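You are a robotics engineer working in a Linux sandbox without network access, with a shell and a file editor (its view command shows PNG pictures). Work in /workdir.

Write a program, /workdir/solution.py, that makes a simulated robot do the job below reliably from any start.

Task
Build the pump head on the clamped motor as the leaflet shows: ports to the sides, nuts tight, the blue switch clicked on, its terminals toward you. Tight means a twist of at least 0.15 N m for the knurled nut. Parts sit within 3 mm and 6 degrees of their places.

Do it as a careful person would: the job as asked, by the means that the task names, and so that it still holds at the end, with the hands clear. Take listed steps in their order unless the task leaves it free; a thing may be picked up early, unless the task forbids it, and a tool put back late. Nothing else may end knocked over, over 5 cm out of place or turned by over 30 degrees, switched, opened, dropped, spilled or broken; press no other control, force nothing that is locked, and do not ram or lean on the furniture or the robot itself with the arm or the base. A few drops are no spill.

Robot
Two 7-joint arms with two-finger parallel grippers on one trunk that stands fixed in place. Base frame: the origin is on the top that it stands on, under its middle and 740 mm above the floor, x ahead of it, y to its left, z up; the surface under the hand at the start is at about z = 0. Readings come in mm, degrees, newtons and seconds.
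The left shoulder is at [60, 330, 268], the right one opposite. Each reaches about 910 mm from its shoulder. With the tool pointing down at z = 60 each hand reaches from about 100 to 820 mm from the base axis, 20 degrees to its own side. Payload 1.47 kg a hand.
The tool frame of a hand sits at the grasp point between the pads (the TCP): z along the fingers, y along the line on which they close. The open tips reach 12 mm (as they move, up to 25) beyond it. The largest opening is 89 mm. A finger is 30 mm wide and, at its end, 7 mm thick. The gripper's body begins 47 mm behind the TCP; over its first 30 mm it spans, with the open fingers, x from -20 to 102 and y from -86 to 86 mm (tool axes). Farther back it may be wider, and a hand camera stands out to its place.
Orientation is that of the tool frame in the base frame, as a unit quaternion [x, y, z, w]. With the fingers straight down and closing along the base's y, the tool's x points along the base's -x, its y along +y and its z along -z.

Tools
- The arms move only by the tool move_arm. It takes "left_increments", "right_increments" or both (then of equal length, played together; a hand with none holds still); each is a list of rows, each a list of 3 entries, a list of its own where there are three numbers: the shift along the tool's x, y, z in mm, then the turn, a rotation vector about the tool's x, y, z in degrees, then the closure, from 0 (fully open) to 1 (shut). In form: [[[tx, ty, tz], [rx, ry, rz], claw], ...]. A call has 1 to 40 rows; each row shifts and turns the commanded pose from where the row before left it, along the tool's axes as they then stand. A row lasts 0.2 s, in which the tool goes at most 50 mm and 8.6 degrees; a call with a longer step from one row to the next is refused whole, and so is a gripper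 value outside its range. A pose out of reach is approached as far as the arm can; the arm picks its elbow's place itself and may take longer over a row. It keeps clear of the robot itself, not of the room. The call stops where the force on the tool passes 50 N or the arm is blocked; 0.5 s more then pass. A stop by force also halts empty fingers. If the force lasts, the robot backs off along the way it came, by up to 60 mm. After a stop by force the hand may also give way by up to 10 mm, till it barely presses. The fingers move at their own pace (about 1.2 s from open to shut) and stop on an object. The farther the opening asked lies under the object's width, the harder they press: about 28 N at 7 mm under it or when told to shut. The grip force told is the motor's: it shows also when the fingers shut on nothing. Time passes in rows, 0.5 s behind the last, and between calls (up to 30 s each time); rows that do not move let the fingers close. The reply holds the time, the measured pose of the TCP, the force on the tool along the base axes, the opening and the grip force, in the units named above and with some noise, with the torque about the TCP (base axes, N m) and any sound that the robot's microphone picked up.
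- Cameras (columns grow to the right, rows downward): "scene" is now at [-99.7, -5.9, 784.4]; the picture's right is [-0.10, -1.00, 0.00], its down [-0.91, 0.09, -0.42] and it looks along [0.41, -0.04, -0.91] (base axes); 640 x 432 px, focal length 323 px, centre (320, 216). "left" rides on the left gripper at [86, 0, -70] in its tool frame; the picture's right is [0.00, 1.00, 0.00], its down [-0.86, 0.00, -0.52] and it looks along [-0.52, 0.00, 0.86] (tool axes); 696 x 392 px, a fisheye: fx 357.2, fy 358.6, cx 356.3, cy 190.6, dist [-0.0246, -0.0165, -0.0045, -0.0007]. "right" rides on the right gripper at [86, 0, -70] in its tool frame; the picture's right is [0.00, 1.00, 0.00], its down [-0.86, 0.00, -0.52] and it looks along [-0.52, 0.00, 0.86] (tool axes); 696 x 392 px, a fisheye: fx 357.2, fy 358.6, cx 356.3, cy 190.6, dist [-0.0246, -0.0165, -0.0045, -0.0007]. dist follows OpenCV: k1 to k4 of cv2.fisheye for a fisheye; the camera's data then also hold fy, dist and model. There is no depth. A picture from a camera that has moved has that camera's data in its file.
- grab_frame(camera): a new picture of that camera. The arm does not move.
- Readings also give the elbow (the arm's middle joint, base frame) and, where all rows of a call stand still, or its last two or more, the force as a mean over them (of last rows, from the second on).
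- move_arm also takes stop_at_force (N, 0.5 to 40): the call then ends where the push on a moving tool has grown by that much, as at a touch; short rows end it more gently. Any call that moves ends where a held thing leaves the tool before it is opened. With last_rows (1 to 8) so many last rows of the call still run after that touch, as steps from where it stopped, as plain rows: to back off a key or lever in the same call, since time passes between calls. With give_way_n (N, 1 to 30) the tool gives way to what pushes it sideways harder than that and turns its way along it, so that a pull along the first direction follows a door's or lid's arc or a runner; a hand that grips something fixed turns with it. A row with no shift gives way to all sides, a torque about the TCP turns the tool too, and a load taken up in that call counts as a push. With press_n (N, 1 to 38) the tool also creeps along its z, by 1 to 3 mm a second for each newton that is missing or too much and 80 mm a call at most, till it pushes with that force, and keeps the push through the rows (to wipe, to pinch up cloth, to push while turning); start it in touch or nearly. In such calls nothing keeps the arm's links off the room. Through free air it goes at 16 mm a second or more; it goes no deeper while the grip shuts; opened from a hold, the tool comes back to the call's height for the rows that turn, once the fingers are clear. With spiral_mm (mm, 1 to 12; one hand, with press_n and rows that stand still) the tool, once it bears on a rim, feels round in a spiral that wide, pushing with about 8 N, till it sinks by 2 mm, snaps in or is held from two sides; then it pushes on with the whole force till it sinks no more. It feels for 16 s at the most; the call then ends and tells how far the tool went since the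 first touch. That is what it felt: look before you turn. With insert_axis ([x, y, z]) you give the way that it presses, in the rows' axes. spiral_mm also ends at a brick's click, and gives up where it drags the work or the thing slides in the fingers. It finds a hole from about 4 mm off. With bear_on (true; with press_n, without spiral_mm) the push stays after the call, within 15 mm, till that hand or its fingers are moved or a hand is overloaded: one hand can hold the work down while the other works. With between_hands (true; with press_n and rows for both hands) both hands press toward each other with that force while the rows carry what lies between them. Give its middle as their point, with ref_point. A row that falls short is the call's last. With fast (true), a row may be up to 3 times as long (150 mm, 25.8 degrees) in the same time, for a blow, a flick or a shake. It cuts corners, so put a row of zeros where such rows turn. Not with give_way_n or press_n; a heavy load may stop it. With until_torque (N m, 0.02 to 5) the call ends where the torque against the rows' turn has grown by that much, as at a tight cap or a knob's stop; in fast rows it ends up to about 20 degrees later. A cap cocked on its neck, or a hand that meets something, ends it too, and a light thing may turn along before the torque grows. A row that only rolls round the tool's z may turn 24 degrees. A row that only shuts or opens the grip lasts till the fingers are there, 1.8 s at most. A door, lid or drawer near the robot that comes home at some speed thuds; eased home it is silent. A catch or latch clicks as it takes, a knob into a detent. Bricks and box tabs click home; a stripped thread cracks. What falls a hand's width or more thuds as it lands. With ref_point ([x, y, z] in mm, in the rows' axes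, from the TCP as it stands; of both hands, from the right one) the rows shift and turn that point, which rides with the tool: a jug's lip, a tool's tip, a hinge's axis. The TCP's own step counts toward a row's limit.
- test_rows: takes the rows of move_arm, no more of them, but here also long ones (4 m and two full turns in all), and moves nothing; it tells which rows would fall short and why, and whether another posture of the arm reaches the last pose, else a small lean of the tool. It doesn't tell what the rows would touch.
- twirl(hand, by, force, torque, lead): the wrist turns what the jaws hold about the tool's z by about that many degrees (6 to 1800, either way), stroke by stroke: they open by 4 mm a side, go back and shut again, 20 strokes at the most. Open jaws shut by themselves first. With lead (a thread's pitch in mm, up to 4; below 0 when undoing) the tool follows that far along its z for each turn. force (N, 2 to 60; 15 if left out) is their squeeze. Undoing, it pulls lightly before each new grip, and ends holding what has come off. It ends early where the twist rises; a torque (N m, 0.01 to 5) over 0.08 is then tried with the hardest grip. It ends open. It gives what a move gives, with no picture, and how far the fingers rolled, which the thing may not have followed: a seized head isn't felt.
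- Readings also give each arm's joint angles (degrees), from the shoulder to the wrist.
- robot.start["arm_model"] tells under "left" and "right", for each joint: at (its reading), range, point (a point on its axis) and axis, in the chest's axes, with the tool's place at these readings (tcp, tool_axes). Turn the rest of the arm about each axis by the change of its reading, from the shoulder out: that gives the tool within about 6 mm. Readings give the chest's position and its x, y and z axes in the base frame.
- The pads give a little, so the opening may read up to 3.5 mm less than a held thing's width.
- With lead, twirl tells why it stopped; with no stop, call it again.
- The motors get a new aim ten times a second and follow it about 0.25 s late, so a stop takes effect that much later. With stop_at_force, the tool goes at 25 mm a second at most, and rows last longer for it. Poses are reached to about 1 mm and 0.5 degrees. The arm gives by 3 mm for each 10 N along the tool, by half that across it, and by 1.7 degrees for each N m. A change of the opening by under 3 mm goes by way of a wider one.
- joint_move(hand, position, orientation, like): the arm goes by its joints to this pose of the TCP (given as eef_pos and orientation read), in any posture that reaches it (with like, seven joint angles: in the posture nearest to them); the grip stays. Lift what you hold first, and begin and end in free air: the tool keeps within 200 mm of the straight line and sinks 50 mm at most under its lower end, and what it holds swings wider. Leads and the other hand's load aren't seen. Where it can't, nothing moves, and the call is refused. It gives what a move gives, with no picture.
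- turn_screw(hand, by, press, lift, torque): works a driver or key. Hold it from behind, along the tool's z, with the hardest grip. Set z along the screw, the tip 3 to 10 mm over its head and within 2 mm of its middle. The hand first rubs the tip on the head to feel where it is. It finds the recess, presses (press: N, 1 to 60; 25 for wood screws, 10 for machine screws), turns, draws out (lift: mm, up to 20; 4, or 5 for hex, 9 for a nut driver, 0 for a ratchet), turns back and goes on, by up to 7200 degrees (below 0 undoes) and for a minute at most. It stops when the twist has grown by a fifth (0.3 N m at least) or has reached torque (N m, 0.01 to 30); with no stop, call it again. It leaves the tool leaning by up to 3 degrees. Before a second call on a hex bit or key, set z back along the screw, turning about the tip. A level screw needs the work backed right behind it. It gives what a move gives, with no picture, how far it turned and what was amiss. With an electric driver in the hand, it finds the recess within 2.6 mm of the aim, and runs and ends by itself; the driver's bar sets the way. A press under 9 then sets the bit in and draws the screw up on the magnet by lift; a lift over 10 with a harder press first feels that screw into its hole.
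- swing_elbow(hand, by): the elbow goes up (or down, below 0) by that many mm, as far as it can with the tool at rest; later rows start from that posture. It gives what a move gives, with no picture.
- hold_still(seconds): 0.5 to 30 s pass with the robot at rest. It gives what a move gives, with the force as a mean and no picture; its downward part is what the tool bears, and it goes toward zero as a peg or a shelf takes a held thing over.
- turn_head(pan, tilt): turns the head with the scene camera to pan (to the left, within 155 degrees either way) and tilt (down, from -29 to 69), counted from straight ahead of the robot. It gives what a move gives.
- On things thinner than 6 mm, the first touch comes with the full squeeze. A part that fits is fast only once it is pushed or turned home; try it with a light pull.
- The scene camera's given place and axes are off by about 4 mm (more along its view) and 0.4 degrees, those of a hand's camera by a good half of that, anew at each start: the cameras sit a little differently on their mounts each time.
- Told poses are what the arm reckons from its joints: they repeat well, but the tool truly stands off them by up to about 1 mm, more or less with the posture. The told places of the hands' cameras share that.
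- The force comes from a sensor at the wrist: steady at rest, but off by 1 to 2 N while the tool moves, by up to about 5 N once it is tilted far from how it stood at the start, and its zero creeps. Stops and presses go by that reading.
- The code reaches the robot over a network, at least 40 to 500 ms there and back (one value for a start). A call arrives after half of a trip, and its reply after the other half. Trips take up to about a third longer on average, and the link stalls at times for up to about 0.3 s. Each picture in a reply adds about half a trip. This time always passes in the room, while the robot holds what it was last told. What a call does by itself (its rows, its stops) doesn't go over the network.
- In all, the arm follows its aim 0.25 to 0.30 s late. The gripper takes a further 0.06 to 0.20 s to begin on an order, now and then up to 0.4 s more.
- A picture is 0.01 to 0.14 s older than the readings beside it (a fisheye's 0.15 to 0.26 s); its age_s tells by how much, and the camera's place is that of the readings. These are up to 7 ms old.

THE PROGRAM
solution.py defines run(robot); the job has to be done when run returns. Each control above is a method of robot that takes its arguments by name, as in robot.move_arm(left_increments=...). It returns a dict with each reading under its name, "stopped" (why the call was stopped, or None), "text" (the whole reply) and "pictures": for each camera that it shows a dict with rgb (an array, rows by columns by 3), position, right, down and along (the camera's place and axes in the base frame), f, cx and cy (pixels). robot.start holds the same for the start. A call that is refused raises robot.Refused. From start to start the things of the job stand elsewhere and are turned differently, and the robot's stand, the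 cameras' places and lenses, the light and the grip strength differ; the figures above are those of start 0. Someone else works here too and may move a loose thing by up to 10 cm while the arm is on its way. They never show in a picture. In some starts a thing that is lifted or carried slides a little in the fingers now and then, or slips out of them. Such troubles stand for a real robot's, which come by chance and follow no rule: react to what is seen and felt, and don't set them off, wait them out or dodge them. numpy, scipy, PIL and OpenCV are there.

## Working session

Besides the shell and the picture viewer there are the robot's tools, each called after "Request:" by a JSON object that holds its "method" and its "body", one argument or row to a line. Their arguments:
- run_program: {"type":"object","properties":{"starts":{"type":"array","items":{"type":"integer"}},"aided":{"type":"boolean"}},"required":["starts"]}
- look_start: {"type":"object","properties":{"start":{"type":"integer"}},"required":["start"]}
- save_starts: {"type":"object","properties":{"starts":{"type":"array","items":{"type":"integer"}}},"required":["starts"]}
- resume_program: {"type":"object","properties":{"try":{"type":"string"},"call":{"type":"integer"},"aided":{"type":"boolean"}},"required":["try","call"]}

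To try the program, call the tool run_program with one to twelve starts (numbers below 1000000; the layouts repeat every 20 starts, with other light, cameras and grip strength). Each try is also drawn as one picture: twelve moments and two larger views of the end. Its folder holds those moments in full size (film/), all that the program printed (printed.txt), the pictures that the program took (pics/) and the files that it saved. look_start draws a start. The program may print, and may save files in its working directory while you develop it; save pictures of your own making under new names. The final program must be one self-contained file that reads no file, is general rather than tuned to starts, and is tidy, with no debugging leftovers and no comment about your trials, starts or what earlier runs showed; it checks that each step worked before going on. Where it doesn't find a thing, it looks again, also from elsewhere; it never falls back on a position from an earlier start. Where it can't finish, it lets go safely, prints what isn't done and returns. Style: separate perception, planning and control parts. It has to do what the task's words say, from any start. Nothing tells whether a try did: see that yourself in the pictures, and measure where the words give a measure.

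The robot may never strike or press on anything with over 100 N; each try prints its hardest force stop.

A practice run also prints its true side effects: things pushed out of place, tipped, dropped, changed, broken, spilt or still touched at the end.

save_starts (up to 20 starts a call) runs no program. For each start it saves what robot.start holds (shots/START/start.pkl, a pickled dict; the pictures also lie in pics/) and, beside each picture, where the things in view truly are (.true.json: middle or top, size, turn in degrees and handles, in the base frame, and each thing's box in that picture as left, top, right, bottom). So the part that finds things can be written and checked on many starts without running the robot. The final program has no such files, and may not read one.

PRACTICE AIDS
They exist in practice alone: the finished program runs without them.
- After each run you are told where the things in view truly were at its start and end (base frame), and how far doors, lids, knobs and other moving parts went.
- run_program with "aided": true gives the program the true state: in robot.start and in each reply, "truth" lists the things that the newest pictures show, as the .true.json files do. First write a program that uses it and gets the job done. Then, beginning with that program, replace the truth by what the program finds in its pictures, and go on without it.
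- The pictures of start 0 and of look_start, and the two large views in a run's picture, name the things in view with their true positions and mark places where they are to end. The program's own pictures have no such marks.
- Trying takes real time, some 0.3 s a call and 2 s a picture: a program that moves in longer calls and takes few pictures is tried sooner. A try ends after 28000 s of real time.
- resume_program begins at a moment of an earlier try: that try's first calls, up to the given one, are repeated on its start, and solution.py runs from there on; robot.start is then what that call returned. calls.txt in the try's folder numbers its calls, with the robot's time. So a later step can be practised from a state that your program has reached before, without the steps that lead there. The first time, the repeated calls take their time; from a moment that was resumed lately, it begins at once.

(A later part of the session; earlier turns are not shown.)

```bash
cd /workdir; cat src/f_planning.py src/g_control.py
```

```text
# ======================================================================================================
# Planning
# ======================================================================================================

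DOWN = turn(x=180)
OUTWARD = {"left": 1, "right": -1}
PARK_BEARING = 20
TWIST_LIMIT = 158
TWIRL_TWIST = 110
STAND_OFF = 65
ROUTE_MARGIN = 20


def hand_pose(point, heading, lean=0.0):
    """A tool pose. heading: the way that its camera side faces; lean: how far the fingers point up toward that side."""
    return shift(*point) @ turn(z=heading) @ turn(y=-lean) @ DOWN


def to_polar(side, tool):
    """A tool pose as its arm takes it: radius, bearing, height, twist of the wrist and the two angles of its lean."""
    offset, upward = origin(tool) - ARM_BASES[side], tool @ DOWN
    swing = normalised(np.array([upward[2, 1], -upward[2, 0]])) * tilt(upward)
    heading = bearing((upward @ turn(*-swing))[:, 0])
    return np.array([norm(offset[:2]), bearing(offset), offset[2], wrap(heading - bearing(offset)), *swing])


def from_polar(side, radius, direction, height, twist=0.0, *swing):
    return shift(*ARM_BASES[side]) @ turn(z=direction) @ shift(radius, 0, height) @ turn(z=twist) @ turn(*swing) @ DOWN


def park_pose(side):
    return from_polar(side, 290, PARK_BEARING * OUTWARD[side], 320)


def other_arm(side):
    """The room that the other arm takes up while it is parked."""
    other = "right" if side == "left" else "left"
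    return Thing(PARKED_ARM, shift(*ARM_BASES[other]) @ turn(z=PARK_BEARING * OUTWARD[other]))


def obstacles(bench, side, but=None):
    return [*bench.things(but), other_arm(side)]


def clearance(spheres, things, enough):
    """The least distance between the spheres and the things, told only up to what is enough."""
    for thing in things:
        near = spheres[norm(spheres[:, :3] - thing.middle, axis=1) - spheres[:, 3] < thing.shape.radius + enough]
        enough = (thing.distance(near[:, :3]) - near[:, 3]).min(initial=enough) if len(near) else enough
    return enough


def lowest(spheres):
    return (spheres[:, 2] - spheres[:, 3]).min()


def reach_cost(side, tool):
    """How awkward a pose is for the arm; infinite where it can't take it.

    The robot keeps the hand, reckoned as wide open, well off the arm's own column.
    """
    _, direction, _, twist, *_ = to_polar(side, tool)
    hand = hand_spheres(WIDEST)
    off_column = (norm((transform(tool, hand[:, :3]) - ARM_BASES[side])[:, :2], axis=1) - hand[:, 3]).min()
    radius = norm((transform(tool, [0, 0, -HAND_LENGTH]) - ARM_BASES[side])[:2])
    if abs(twist) > TWIST_LIMIT or abs(direction) > 150 or not 183 < radius < 700 or off_column < 70:
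        return np.inf
    strain = max(0, abs(twist) - 110) + max(0, 240 - radius) + max(0, radius - 400) / 4
    return strain / 10 + 1.5 * max(0, 88 - off_column)


def stance_cost(side, tool, gaps, things):
    """How awkward it is to come to this pose along the fingers or from above, and to move them between the gaps there."""
    cost, room = reach_cost(side, tool), 12
    if cost == np.inf or clearance(arm_spheres(side, shift(z=150) @ tool, max(gaps)), [other_arm(side)], 25) < 25:
        return np.inf
    backs = (0, STAND_OFF / 2, STAND_OFF)
    for pose, gap in chain(((tool @ shift(z=-back), max(gaps)) for back in backs),
                           ((shift(z=back) @ tool, min(gaps)) for back in backs)):
        room = clearance(arm_spheres(side, pose, gap), things, room)
        if room < 1:
            return np.inf
    return cost + 40 / room


def route(side, start, goal, gaps, things, held=None):
    """Tool poses that lead up, in an arc round the arm's base over all things, and down; None without room.

    gaps: the fingers' opening at the start, and from the first pose on.
    """
    def straightened(polar):
        return np.array([np.clip(polar[0], 220, 600), *polar[1:4], 0, 0])

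    def lack(polar):
        spheres = np.vstack([arm_spheres(side, from_polar(side, *polar), gap, held) for gap in set(gaps)])
        return ROUTE_MARGIN - clearance(spheres, things, min(ROUTE_MARGIN, lowest(spheres) - 25))

    things = [thing for thing in things if thing is not ARM_FEET[side]]
    first, last = to_polar(side, start), to_polar(side, goal)
    swings_round = abs(first - last)[[1, 3]].max() > 55
    corners = [first, straightened(first), straightened(last), last] if swings_round else [first, last]
    polars, lengths = [first.copy()], [0.0]
    for here, there in zip(corners, corners[1:]):
        radial, round_, _, twist, *swing = there - here
        length = np.hypot(radial, np.radians(round_) * max(here[0], there[0]))
        angle = abs(round_ + twist) + norm(swing)
        count = int(max(length / 20, angle / 4.1)) + 1
        polars += list(np.linspace(here, there, count + 1)[1:])
        lengths += [max(length, angle) / count] * count
    polars, travelled = np.array(polars), np.cumsum(lengths)
    polars[1:-1, 2] = min(first[2], last[2])
    for polar in polars:
        while (missing := lack(polar)) > 0:
            polar[2] += max(missing, 8)
            if polar[2] > 400:
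                return None
    polars[:, 2] = (polars[:, 2] - 1.5 * abs(travelled - travelled[:, None])).max(1)
    arc = [from_polar(side, *polar) for polar in (*polars[:-1:2], polars[-1])]
    ascent = [(shift(z=up) @ start, gaps[0]) for up in np.arange(STAND_OFF, polars[0, 2] - first[2], 15)]
    descent = [(shift(z=up) @ goal, gaps[1]) for up in np.arange(0, polars[-1, 2] - last[2], 15)]
    if any(clearance(arm_spheres(side, pose, gap), things, 1) < 0 for pose, gap in ascent + descent):
        return None
    return [arc[0], *arc, arc[-1], goal]


def overview(side, direction, radius, lean):
    """The tool pose that has the camera high over the table, at this bearing (outward) and radius from the arm's base."""
    return from_polar(side, radius, direction * OUTWARD[side], 380, 0, 0, -lean) @ shift(*-origin(CAMERA_IN_TOOL))


def close_up(side, point, twist, lean, distance):
    """The tool pose that has the camera look straight at the point from this distance."""
    target = transform(CAMERA_IN_TOOL, [0, 0, distance])
    return hand_pose(point, bearing(point - ARM_BASES[side]) + twist, lean) @ shift(*-target)


def survey_poses(side):
    near, far = (310, -3), (400, 25)
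    return [overview(side, *station)
            for station in ((35, *near), (-15, *near), (-65, *near), (-55, *far), (-10, *far), (35, *far))]


def motor_poses(side, bench):
    top = transform(bench.stack.pose, [0, 0, 104])
    return [close_up(side, top, twist, lean, 215)
            for twist, lean in ((-140, 0), (-100, 25), (-50, 0), (0, 25), (50, 0), (100, 25), (140, 0))]


def search_poses(bench, place):
    """Pairs of side and tool pose from which the whole table is seen, those that look nearest to the place first."""
    def miss(station):
        camera = station[1] @ CAMERA_IN_TOOL
        return norm(origin(camera) - camera[:3, 2] * camera[2, 3] / camera[2, 2] - place)

    stations = []
    for side in ARM_BASES:
        farther = [overview(side, *station) for station in (
            (85, 310, -3), (80, 400, 25), (-75, 290, 20), (40, 540, 40), (5, 560, 40), (-25, 560, 40))]
        round_motor = [close_up(side, origin(bench.stack.pose) + [0, 0, 40], twist, -5, 300) for twist in (-120, 0, 120)]
        stations += [(side, pose) for pose in survey_poses(side) + farther + round_motor]
    side = min(ARM_BASES, key=lambda side: norm(place - ARM_BASES[side]))
    return [(side, close_up(side, place, twist, 0, 270)) for twist in (-110, 0, 110)] + sorted(stations, key=miss)


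@dataclass
class Plan:
    """How a part is taken and where it is let go, as tool poses. It is built in, or only set down another way."""
    side: str
    thing: Thing
    width: float
    pick: np.ndarray
    put: np.ndarray
    builds_in: bool

    @property
    def held(self):
        """The part in the tool's frame."""
        return self.thing.moved(inv(self.pick))

    def following(self, thing):
        """The same plan for the part as it now lies."""
        return replace(self, thing=thing, pick=thing.turned_like(self.thing).pose @ inv(self.held.pose))

    def resembles(self, other):
        return self.side == other.side and alike(self.pick, other.pick, 30, 25) and alike(self.put, other.put, 30, 25)

    def needs(self, side, tool):
        return self.side == side and any(alike(tool, pose, 8, 8) for pose in (self.pick, self.put))


def pick_gaps(width):
    return width, min(width + 14, WIDEST)


def put_gaps(width):
    return width, width + 6


def mountings(bench, thing, seat, but):
    """The plans that take an upright part straight to its seat, the best first."""
    part, plans = thing.shape, []
    goal = shift(z=part.loose_at) @ bench.stack.pose @ seat
    for side, pinch, aside, flip in product(ARM_BASES, part.pinches, part.asides, (0, 180) if part.period else (0,)):
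        things = obstacles(bench, side, but)
        height = part.tip + tip_reach(pinch.width) - pinch.pose[2, 3]
        grips = [symmetry @ pinch.pose @ shift(aside, 0, height) @ turn(z=flip) @ DOWN for symmetry in part.symmetries]
        picks, puts = ([(cost, to_polar(side, pose @ grip)[3], pose @ grip) for grip in grips
                        if (cost := stance_cost(side, pose @ grip, gaps(pinch.width), things)) < np.inf]
                       for pose, gaps in ((thing.pose, pick_gaps), (goal, put_gaps)))
        if picks and not fits_between_fingers(side, picks[0][2], pinch.width, thing):
            continue
        for (pick_cost, pick_twist, pick), (put_cost, put_twist, put) in product(picks, puts):
            cost = pick_cost + put_cost + abs(aside) / 2 + abs(pick_twist - put_twist) / 60
            cost += abs(put_twist - TWIRL_TWIST) / 5 if part is NUT else 0
            plans.append((cost, Plan(side, thing, pinch.width, pick, put, builds_in=True)))
    return [plan for _, plan in sorted(plans, key=lambda pair: pair[0])]


def fits_between_fingers(side, tool, width, thing):
    return clearance(arm_spheres(side, tool, width + 3), [thing], 1) > 0


def steps_from_upright(thing):
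    """How much turning a part still needs, in degrees; more where it can't be taken by a pinch that would right it."""
    level = any(abs((thing.pose @ symmetry @ pinch.pose)[2, 1]) < 0.6
                for symmetry, pinch in product(thing.shape.symmetries, thing.shape.pinches))
    return tilt(thing.pose) + (0 if level else 60)


def leaning_grips(thing):
    """Rows of (cost, width, pick pose, change of lean) by which a part can be taken and tipped, the best first."""
    part, rows = thing.shape, []
    places = grid(span(16, 4), np.arange(-4, 17, 1))
    symmetries = part.symmetries[:None if part.period else 12 if abs(thing.pose[2, 2]) > 0.95 else 1]
    for pinch, symmetry, flip in product(part.pinches + part.handles, symmetries, (90, -90)):
        frame = thing.pose @ symmetry @ pinch.pose
        if abs(frame[2, 1]) > 0.2:
            continue
        heading = bearing(frame[:, 1]) + flip
        top = (turn(z=-heading) @ thing.pose)[:3, 2]
        patch = transform(frame, grid(span(pinch.patch[0], 2), [0], span(pinch.patch[1], 1)))
        righting = round(bearing(top[[2, 0]])) if abs(top[1]) < 0.3 else 0
        for change, lean in product({righting, 0, 90, -90, 110, -110}, range(-35, 66, 5)):
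            if not -50 <= lean + change <= 65:
                continue
            pick, put = (hand_pose(origin(frame), heading, angle) for angle in (lean, lean + change))
            tipped = thing.moved(put @ inv(pick))
            if change and steps_from_upright(tipped) > steps_from_upright(thing) - 10:
                continue
            offsets = np.column_stack([places[:, 0], 0 * places[:, 0], places[:, 1] - tip_reach(pinch.width)])
            on_pad = transform(inv(pick), patch) - offsets[:, None]
            cover = ((abs(on_pad[..., 0]) < 14) & (on_pad[..., 2] < tip_reach(pinch.width) - 1)).mean(1)
            hand = hand_spheres(pinch.width)
            pick_room, put_room = ((transform(pose, hand[:, :3])[:, 2] - hand[:, 3]).min() + offsets @ pose[2, :3] - lying.foot[2]
                                   for pose, lying in ((pick, thing), (put, tipped)))
            fall = np.maximum(0, 2 - put_room)
            costs = (steps_from_upright(tipped) + 40 * (1 - cover) + 3 * fall + abs(places[:, 0]) / 4 - np.minimum(pick_room, 4)
                     + (abs(lean) + abs(lean + change)) / 10 + 10 * any(pinch is handle for handle in part.handles))
            costs[(pick_room < 1.5) | (cover < 0.3) | (fall > 9)] = np.inf
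            for aside in np.unique(places[:, 0]):
                best = np.where(places[:, 0] == aside, costs, np.inf)
                if best.min() < np.inf:
                    rows.append((best.min(), pinch.width, pick @ shift(*offsets[best.argmin()]), change))
    return sorted(rows, key=lambda row: row[0])


def free_spots(bench, side, thing):
    """Places on the table that are easy to reach and have room round them, the best first."""
    spots = np.array([origin(from_polar(side, radius, direction * OUTWARD[side], 0))
                      for radius, direction in product(range(280, 481, 50), range(-50, 51, 10))])
    to_edge = (bench.TABLE_REACH - abs(transform(inv(bench.stack.pose), spots) - bench.TABLE_MIDDLE)[:, :2]).min(1)
    low, high = (np.min([other.distance(spots + [0, 0, height]) for other in bench.things(but=thing)], axis=0)
                 for height in (10, 150))
    worth = 3 * np.minimum(low, 110) + 2 * np.minimum(high, 160) + np.minimum(to_edge, 200) - norm(spots - thing.foot, axis=1) / 2
    return [spots[i] for i in np.argsort(-worth) if low[i] > thing.shape.radius + 25 and to_edge[i] > 90]


def setting_down(side, held, width, spot, twist, lean):
    """The tool pose that has the held part over the spot, as low as the part and the fingers allow."""
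    tool = hand_pose(spot, bearing(spot - ARM_BASES[side]) + twist, lean)
    tool = shift(*(spot - held.moved(tool).foot)) @ tool
    return shift(z=max(0, 2 - lowest(arm_spheres(side, tool, width)))) @ tool


def ways_to_take(bench, thing):
    """Rows of (side, width, pick pose, change of lean) for which there is room; those with little of it come last."""
    sides = sorted(ARM_BASES, key=lambda side: norm(thing.middle - ARM_BASES[side]))
    cramped = []
    for (_, width, pick, change), side in product(leaning_grips(thing), sides):
        cost = stance_cost(side, pick, pick_gaps(width), obstacles(bench, side, thing))
        if cost < np.inf and fits_between_fingers(side, pick, width, thing):
            if cost < 14:
                yield side, width, pick, change
            else:
                cramped.append((cost, side, width, pick, change))
    yield from (row[1:] for row in sorted(cramped, key=lambda row: row[0]))


def regrasps(bench, thing, seat):
    """The plans that set a part down on the table, nearer to upright or where it is easier to take; the best first."""
    spots = {side: free_spots(bench, side, thing) for side in ARM_BASES}
    for side, width, pick, change in islice(ways_to_take(bench, thing), 60):
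        things, held = obstacles(bench, side, thing), thing.moved(inv(pick))
        *_, pick_twist, _, swing = to_polar(side, pick)
        puts = (setting_down(side, held, width, spot, twist, change - swing)
                for spot in spots[side] for twist in np.copysign(80, [pick_twist, -pick_twist]))
        for put in islice((put for put in puts if stance_cost(side, put, pick_gaps(width), things) < 12), 4):
            if not held.moved(put).upright or mountings(bench, held.moved(put), seat, but=thing):
                yield Plan(side, thing, width, pick, put, builds_in=False)
                break


def plans_for(bench, things, seat):
    """All plans that bring one of these like parts on toward the seat, the best first."""
    for thing in things:
        if thing.upright:
            yield from mountings(bench, thing, seat, but=thing)
    for thing in things:
        yield from regrasps(bench, thing, seat)


# ======================================================================================================
# Control
# ======================================================================================================

class Mishap(Exception):
    """A step has gone wrong and may be tried again."""


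def increments(start, path, closure, stride, sweep_angle):
    """The rows that lead from the start through the poses, none longer than the stride and the angle.

    A mere roll round the tool's axis may go faster.
    """
    rows = []
    for here, there in zip([start, *path], path):
        step = inv(here) @ there
        way, angles = origin(step).round(6), rotation_vector(step).round(6)
        limit = sweep_angle if way.any() or angles[:2].any() else max(sweep_angle, 18)
        count = int(max(norm(way) / stride, norm(angles) / limit)) + 1
        rows += [[transform(turn(*-angles * k / count), way / count).tolist(), (angles / count).tolist(), closure]
                 for k in range(count)]
    return rows


class Arm:
    """One arm with its hand and camera. aim: the pose last commanded."""

    def __init__(self, robot, side):
        self.robot, self.side, self.mount = robot, side, Mount()
        self.reading, self.parked = robot.start, False
        self.aim, self.closure = self.pose, 0.0

    @property
    def pose(self):
        angles = Rotation.from_quat(self.reading[f"{self.side}_orientation"]).as_rotvec(degrees=True)
        return shift(*self.reading[f"{self.side}_eef_pos"]) @ turn(*angles)

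    @property
    def gap(self):
        return round(self.reading[f"{self.side}_finger_gap"])

    @property
    def holds(self):
        return self.closure == 1 and self.gap > 4

    def _play(self, path, stride=45, **options):
        """Moves through the poses; gives why the arm stopped early, if it did."""
        rows = increments(self.aim, path, self.closure, stride, 8.4)
        self.parked = False
        for first in range(0, len(rows), 40):
            self.reading = self.robot.move_arm(**{f"{self.side}_increments": rows[first:first + 40]}, **options)
            if self.reading["stopped"] or "out of reach" in self.reading["text"]:
                self.aim = self.pose
                return self.reading["stopped"] or "a pose was out of reach"
        self.aim = path[-1]
        return None

    def move(self, *path, stride=45):
        if stop := self._play(path, stride):
            raise Mishap(stop)

    def can_follow(self, path):
        marks = [*path[:-1:len(path) // 24 + 1], path[-1]]
        rows = increments(self.aim, marks, self.closure, 1000, 180)
        try:
            return "every row is in reach" in self.robot.test_rows(**{f"{self.side}_increments": rows})["text"]
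        except self.robot.Refused:
            return False

    def settle(self, pose):
        """Moves to a pose close by, and makes up for what the joints leave over."""
        self.move(pose, pose, stride=15)
        if norm(origin(self.pose) - origin(pose)) > 0.5 or angle_between(self.pose, pose) > 0.4:
            self.move(*[pose @ inv(self.pose) @ self.aim] * 2)

    def feel(self, way, force=5):
        """Goes slowly by this vector, or till the push has grown by the force. Gives how far it fell short."""
        start, direction, before = self.aim, normalised(np.array(way, float)), self.pose
        stop = self._play([shift(*way) @ start], stride=max(3, norm(way) / 39), stop_at_force=force)
        if not stop:
            return 0.0
        if "as much as was asked" not in stop:
            raise Mishap(stop)
        gone = (origin(self.pose) - origin(before)) @ direction
        self.aim = shift(*gone * direction) @ start
        return max(norm(way) - gone, 0.01)

    def feel_round(self, force, width):
        """Presses what is held on a rim and circles till it sinks in."""
        self._play([self.aim] * 10, press_n=force, spiral_mm=width)
        self.aim = self.pose
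        if not self.holds:
            raise Mishap("the part left the fingers")

    def open(self, gap):
        self.closure = float(np.clip(1 - gap / WIDEST, 0, 1))
        self.move(self.aim)

    def shut(self):
        self.open(0)

    def wait(self, seconds):
        self.reading = self.robot.hold_still(seconds=seconds)

    def twirl(self, angle, torque, lead):
        """Screws what is between the fingers on by the angle, and ends open. Gives whether the torque was reached."""
        self.reading = self.robot.twirl(hand=self.side, by=float(angle), force=15, torque=torque, lead=lead)
        self.aim, self.closure = self.pose, 1 - self.gap / WIDEST
        return "torque asked for" in (self.reading["stopped"] or "")

    def look(self):
        self.move(self.aim)
        view = View(self.robot.grab_frame(camera=self.side)["pictures"][self.side], self.mount)
        view.blinds.append(Thing(finger_shape(self.gap), view.tool))
        return view

    def rise(self):
        """Goes straight up over all things, as far as the arm can."""
        self._play([shift(z=max(0, 340 - self.aim[2, 3])) @ self.aim], stride=20)

    def park(self):
        """Goes by the joints to the resting pose, which also sets the elbow and the wrist straight."""
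        pose = park_pose(self.side)
        self.reading = self.robot.joint_move(
            hand=self.side, position=origin(pose).tolist(), like=[-PARK_BEARING, -30, 0, 125, 0, 85, 0],
            orientation=Rotation.from_matrix(pose[:3, :3]).as_quat().tolist())
        self.aim, self.parked = self.pose, True
```

```bash
cd /workdir; cat src/d_finding.py src/e_bench.py
```

```text
def likeness(tones, colour):
    """How well the tones agree with the colour, from 0 to 1."""
    red, blue, light = np.moveaxis(tones, -1, 0)
    if colour in (RED, MAROON):
        return ramp(red, 0.42, 0.6)
    if colour == GREEN:
        return ramp(red, 0.1, -0.1) * ramp(red + blue, -0.22, -0.4)
    if colour == BLUE:
        return ramp(blue - red, 0.15, 0.35) * ramp(blue, 0, 0.15)
    if colour == BRASS:
        return np.maximum(ramp(blue, -0.42, -0.52), ramp(light, 0.15, 0.35) * ramp(blue, -0.25, -0.35)) * ramp(
            abs(red - 0.28), 0.25, 0.15)
    grey = ramp(blue, -0.34, -0.24) * ramp(blue, 0.2, 0.1) * ramp(red, 0.24, 0.16)
    if colour == PALE:
        return ramp(blue, -0.5, -0.35) * ramp(blue, 0.1, 0) * ramp(red, 0.19, 0.13) * ramp(light, -0.5, -0.1)
    if colour == BLACK:
        return np.maximum(grey * ramp(light, 0, -0.5), ramp(light, -0.7, -1.1))
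    return grey


def colour_support(views, thing, others):
    """How well the thing's colours are borne out, and by how much one of them stands out from its surroundings."""
    radius, expected, tones = thing.shape.radius, [], []
    for view in views:
        ahead = normalised(thing.middle - view.eye)
        sideways = normalised(np.cross(ahead, view.pose[:3, 1]))
        offsets = grid(*[span(1.4 * radius, radius / 11)] * 2)
        points = thing.middle + offsets[norm(offsets, axis=1) < 1.45 * radius] @ [sideways, np.cross(ahead, sideways)]
        points = points[view.shows(points - radius * normalised(points - view.eye), others)]
        if len(points):
            expected.append(thing.first_hit(view.eye, points + radius * normalised(points - view.eye)))
            tones.append(sample(view.tones, view.project(points)))
    if not expected or not np.concatenate(expected).any():
        return 0.0, 0.0
    expected, tones = np.concatenate(expected), np.concatenate(tones)
    colours, counts = np.unique(expected[expected != AIR], return_counts=True)
    inside = np.array([likeness(tones[expected == colour], colour).mean() for colour in colours])
    outside = np.array([likeness(tones[expected == AIR], colour).sum() for colour in colours])
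    contrast = inside - outside / max(1, (expected == AIR).sum())
    return np.average(inside, weights=counts ** 0.5), contrast[counts > 0.15 * counts.sum()].max()


@dataclass(eq=False)
class Sighting:
    thing: Thing
    edges: float
    edge_count: int
    colours: float
    contrast: float

    @property
    def score(self):
        return self.edges + 0.2 * (self.colours + self.contrast)

    @property
    def borne_out(self):
        """Good enough for a part that is expected in just this place."""
        return self.edges > 0.3 and self.edges + self.colours > 0.78

    @property
    def likely(self):
        """Good enough for a part that is searched for. One on its side is easily feigned by any straight edge."""
        flat = abs(self.thing.pose[2, 2]) > 0.95
        return self.edges > 0.3 and self.colours > 0.2 and self.contrast > (0.22 if flat else 0.6) and self.score > 0.56

    @property
    def sure(self):
        return self.likely and self.score > 0.77


def judge(views, thing, others):
    return Sighting(thing, *edge_support(views, thing, others), *colour_support(views, thing, others))


def best_views(views, point, radius, others, count):
    """The views that show the most of the surroundings of a point, and from nearest."""
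    points = point + grid(*[span(0.7 * radius, radius)] * 2, [0])
    worth = [view.shows(points, others).mean() ** 2 / norm(view.eye - point) * (norm(view.eye - point) < FARTHEST_SIGHT)
             for view in views]
    return [views[i] for i in np.argsort(worth)[::-1][:count] if worth[i] > 0.4 * max(worth)]


def resting(shape, rest, place):
    """The shape with its middle over the place and its lowest point at the place's height."""
    thing = Thing(shape, rest)
    return thing.moved(shift(*(place - [*thing.middle[:2], thing.hull[:, 2].min()])))


def likeliest(sightings):
    """Of rival sightings of one part the one that explains the most. Upright is the usual way, which counts a little."""
    most = max((sighting.edge_count for sighting in sightings), default=1)
    return max(sightings, default=None,
               key=lambda s: (s.edges - 0.25) * s.edge_count / most + s.score - s.edges + 0.03 * s.thing.upright)


def turned_by_bore(view, cam, expected, others):
    """The cam turned halfway between what is expected and what the flat in its bore shows, where those two agree."""
    def turn_of(thing):
        return bearing((inv(cam.pose) @ thing.pose)[:, 0])

    angle = turn_of(expected)
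    if cam.upright and view.shows(transform(cam.pose, grid(span(6, 3), 2 + span(6, 3), [12])), others).all():
        shown = turn_of(refine([view], Thing(CAM_BORE, cam.pose), others, BORE_PLAY, reaches=(2, 2, 1.5, 1.5)))
        angle = (angle + shown) / 2 if abs(shown - angle) < 10 else shown
    return Thing(CAM, cam.pose @ turn(z=angle))


def facing_as_shown(view, switch, others):
    """The switch, or the same turned about: whichever has its terminals where the view has no blue before its body."""
    def evidence(thing, twin):
        points = transform(thing.pose, grid(np.arange(-21, -13), [-10, -9, -8, -7, -6, 6, 7, 8, 9, 10], [15.1]))
        points = points[view.shows(points, [twin, *others])]
        if not len(points):
            return 0
        before_blue = twin.first_hit(view.eye, points + 50 * normalised(points - view.eye)) == BLUE
        red, blue, _ = sample(view.tones, view.project(points)).T
        return before_blue @ (2 * ramp(red - blue, -0.05, 0.4) - 1)

    turned = Thing(SWITCH, switch.pose @ turn(z=180))
    return turned if evidence(turned, switch) > evidence(switch, turned) + 4 else switch


def identify(views, part, place, others, thorough):
    """The likeliest way in which the part lies at about this place, or None. Not thorough, a good one will do."""
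    views = best_views(views, place + part.middle, part.radius, others, 2)
    sightings = []
    for rest in part.rests if views else []:
        pixel = norm(views[0].eye - place) / views[0].focal[0]
        period = part.period if abs(rest[2, 2]) > 0.99 else 360
        turns = np.arange(0, period, np.clip(250 / part.radius, 6, 15)) if period else [0]
        thing = sweep(views, resting(part, rest, place), others, 5 + part.radius / 3, max(1, 1.5 * pixel), turns)
        thing = refine(views, thing, others)
        if part is CAM and thorough:
            thing = turned_by_bore(views[0], thing, thing, others)
        if part is SWITCH and abs(rest[2, 0]) < 0.1:
            thing = refine(views, facing_as_shown(views[0], thing, others), others)
        sighting = judge(views, thing, others)
        if (sighting.likely and views[0].shows(thing.hull, others).mean() > 0.5
                and all(other.distance(thing.hull).min() > -4 for other in others)):
            sightings.append(sighting)
            if sighting.sure and not thorough:
                break
    return likeliest(sightings)


def follow(view, thing, others):
    """A sighting of a part that is between the fingers, within some millimetres of where it is thought.

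    The pads set the switch square, so that its turn is known.
    """
    may_turn = bool(thing.shape.period) and thing.shape is not SWITCH
    starts = thing, sweep([view], thing, others, 8, 0.7, span(12 * may_turn, 100 / thing.shape.radius))
    fits = [refine([view], start, others, np.r_[HELD_PLAY, 10 * may_turn], reaches=(4, 3, 2, 2, 1.5)) for start in starts]
    if thing.shape is CAM:
        fits = [turned_by_bore(view, fit, thing, others) for fit in fits]
    if thing.shape is SWITCH:
        fits = [facing_as_shown(view, fit, others) for fit in fits]
    return max((judge([view], fit, others) for fit in fits), key=lambda sighting: sighting.score)


class ColourMap:
    """What the views show on a level patch of the room, to suggest where a part may lie."""
    CELL = 3.0

    def __init__(self, views, centre, reach, others):
        xs, ys = (np.arange(-half, half, self.CELL) for half in reach)
        self.size, self.places = (len(xs), len(ys)), centre + grid(xs, ys, [0])
        points = self.places + [0, 0, 12]
        self.layers = []
        for view in views:
            sight = points - view.eye
            shown = view.shows(points - 11 * sight / sight[:, 2:], others)
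            cells = np.flatnonzero(cv2.erode(shown.reshape(self.size).astype(np.uint8), np.ones((3, 3))))
            tones = sample(view.tones, view.project(points).reshape(*self.size, 2)).reshape(-1, 3)
            self.layers.append((cells, tones[cells], (view.focal[0] / norm(sight[cells], axis=1)) ** 4))

    def suggest(self, shape, colours, count):
        """The places where these colours are most like the shape from above, however it is turned."""
        found, weight = np.zeros(len(self.places)), np.full(len(self.places), 1e-3)
        for cells, tones, sharpness in self.layers:
            found[cells] += sharpness * np.max([likeness(tones, colour) for colour in colours], axis=0)
            weight[cells] += sharpness
        found = (found / weight).reshape(self.size).astype(np.float32)
        radii = np.arange(0, norm(shape.hull[:, :2], axis=1).max() + 12, 1.0)
        steps = self.CELL * span(radii[-1] // self.CELL, 1)
        distances = np.hypot(steps, steps[:, None])
        inner = cv2.GaussianBlur(np.interp(distances, radii, shape.cover(radii)), (0, 0), 0.8)
        outer = (distances < radii[-1]) * (1 - inner / inner.max()) ** 4
        match = cv2.filter2D(found, -1, inner / inner.sum() - outer / outer.sum())
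        peaks = np.flatnonzero((match == cv2.dilate(match, np.ones((len(steps) // 2,) * 2))) & (match > 0.1))
        return self.places[peaks[np.argsort(-match.flat[peaks])[:count]]]


def spot(views, wanted, centre, reach, others):
    """Sightings of the wanted parts (part: number) that lie on the level of the centre, within reach of it."""
    colour_map = ColourMap(views, centre, reach, others)
    sightings = []
    for part in filter(wanted.get, PLAINEST_FIRST):
        for place in colour_map.suggest(part, part.tints, sum(wanted.values()) + 5):
            known = [sighting.thing for sighting in sightings if sighting.sure]
            if sum(thing.shape is part for thing in known) == wanted[part]:
                break
            if all(thing.distance(place + [0, 0, 10]) > 4 for thing in known):
                sightings += filter(None, [identify(views, part, place, others, thorough=False)])
    return sightings


def sort_out(sightings, wanted):
    """The things of the best sightings: none in another's place, and no more of a part than wanted."""
    kept = []
    for sighting in sorted(sightings, key=lambda s: -s.score - s.thing.shape.radius / 200):
        thing = sighting.thing
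        apart = all(min(thing.distance(other.middle), other.distance(thing.middle)) > 4 for other in kept)
        if apart and sum(other.shape is thing.shape for other in kept) < wanted[thing.shape]:
            kept.append(thing)
    return kept


def find_fixture(views, shape, places, reach, others):
    """A large thing that stands on the table near one of the places, about square to the robot; or None."""
    best, least = None, 0.25
    for place in places:
        near = best_views(views, place + shape.middle / 2, shape.radius, others, 4)
        if near:
            thing = sweep(near, Thing(shape, shift(*place)), others, reach, 4, span(18, 500 / shape.radius))
            thing = refine(near, thing, others, reaches=(6, 4, 3, 2))
            support, _ = edge_support(near, thing, others)
            if support > least:
                best, least = thing, support
    return best


def find_motor(views):
    places = ColourMap(views, np.array([330.0, 0, 0]), (330, 480), ROBOT_STAND).suggest(MOTOR, [STEEL], 4)
    return find_fixture(views, MOTOR, places, 56, ROBOT_STAND)


def find_furnishings(views, motor):
    """The leaflet, the cartons and the wall, which are not to be touched. They stand somewhere beyond the motor."""
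    others = [motor, *ROBOT_STAND]
    found = [find_fixture(views, LEAFLET, [transform(motor.pose, [210, 0, 0])], 160, others)]
    for shape, side in zip(CARTONS, (1, -1)):
        found.append(find_fixture(views, shape, [transform(motor.pose, [390, 480 * side, 0])], 80, others))
    return [*filter(None, found), Thing(BACK_WALL, motor.pose)]




class Bench:
    """What is known of the table: the motor with what is built on it, the furnishings and the loose parts."""
    TABLE_MIDDLE, TABLE_REACH = np.array([70.0, 0, 0]), (405, 640)

    def __init__(self, motor, furnishings):
        self.stack, self.furnishings = motor, [*furnishings, *ROBOT_STAND]
        self.built, self.loose = [], []

    def things(self, but=None):
        return [thing for thing in (self.stack, *self.furnishings, *self.loose) if thing is not but]

    def lying_about(self, part):
        return [thing for thing in self.loose if thing.shape is part]

    def missing(self):
        """How many of each part are in no known place."""
        return {part: len(part.seats) - sum(thing.shape is part for thing in self.built + self.loose)
                for part in LEAFLET_ORDER}

    @property
    def next_step(self):
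        """The part to be built in next, and its seat in the motor's frame."""
        return STEPS[len(self.built)]

    def height_on_seat(self, thing):
        """How far a part stands straight over the next seat; infinite if it is somewhere else."""
        part, seat = self.next_step
        offset = inv(self.stack.pose @ seat) @ thing.pose
        return offset[2, 3] if thing.shape is part and norm(offset[:2, 3]) < 3 and tilt(offset) < 6 else np.inf

    def build_in(self, thing):
        self.loose.remove(thing)
        self.built.append(Thing(*self.next_step))
        large_first = sorted(self.built, key=lambda thing: -thing.shape.radius)
        blocks = [block.placed(thing.pose) for thing in large_first for block in thing.shape.blocks]
        self.stack = Thing(Shape(blocks + MOTOR.blocks, MOTOR.step), self.stack.pose)

    def levels(self):
        """The middle and reach of each level on which a part can lie: the table, the motor's foot and its top."""
        column = grid([25], [0], np.arange(0.5, STUD_TOP))
        deck = column[self.stack.shape.colour_at(column) != AIR][-1, 2] + 0.5
        middles = transform(self.stack.pose, [self.TABLE_MIDDLE, (0, 0, 8), (0, 0, deck)])
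        return zip(middles, (self.TABLE_REACH, (50, 65), (36, 36)))

    def search(self, views):
        """Looks in the views for the parts whose place isn't known."""
        if views and (thing := self.look_on_seat(views[-1])):
            self.loose.append(thing)
        wanted = self.missing()
        if views and any(wanted.values()):
            sightings = [s for level in self.levels() for s in spot(views, wanted, *level, self.things())]
            self.loose += sort_out(sightings, wanted)

    def check(self, view, thing, thorough):
        """Looks whether a loose part is still there; gives it as it lies now, or forgets it and gives None."""
        self.loose.remove(thing)
        seen = self.look_on_seat(view)
        if not (seen and seen.shape is thing.shape and norm(seen.middle - thing.middle) < 20):
            sighting = identify([view], thing.shape, thing.foot, self.things(), thorough)
            seen = sighting and sighting.thing
        self.loose += filter(None, [seen])
        return seen

    def check_around(self, view, thing):
        """Checks a part, and its neighbours too. Gives the part as it lies now, or None."""
        for other in list(self.loose):
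            close = other is not thing and norm(other.middle - thing.middle) < other.shape.radius + thing.shape.radius + 40
            if close and view.shows(other.hull, self.things(but=other)).mean() > 0.9:
                self.check(view, other, thorough=False)
        thing = self.check(view, thing, thorough=True)
        self.search([view])
        return thing

    def stack_in_view(self, view, others):
        """The stack as this view has it, so that the view's own errors cancel against it."""
        return refine([view], self.stack, others, STACK_PLAY, reaches=(4, 3, 2, 1.5))

    def look_on_seat(self, view):
        """A missing part that the view shows on the next seat, whether it is home or not; or None."""
        part, seat = self.next_step
        home = Thing(part, self.stack.pose @ seat)
        if (not self.missing()[part] or min(map(self.height_on_seat, self.loose), default=np.inf) < np.inf
                or norm(view.eye - home.middle) > 300 or view.shows(home.hull, []).mean() < 0.8):
            return None
        stack = self.stack_in_view(view, [home])
        starts = [Thing(part, shift(z=height) @ stack.pose @ seat) for height in np.linspace(0, part.entry, 4)]
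        sightings = [judge([view], refine([view], start, [stack], SEAT_PLAY, reaches=(4, 3, 2, 2, 1.5)), [stack])
                     for start in starts]
        best = max(sightings, key=lambda sighting: sighting.edges)
        thing = best.thing.moved(self.stack.pose @ inv(stack.pose))
        return thing if best.borne_out and self.height_on_seat(thing) < np.inf else None
```

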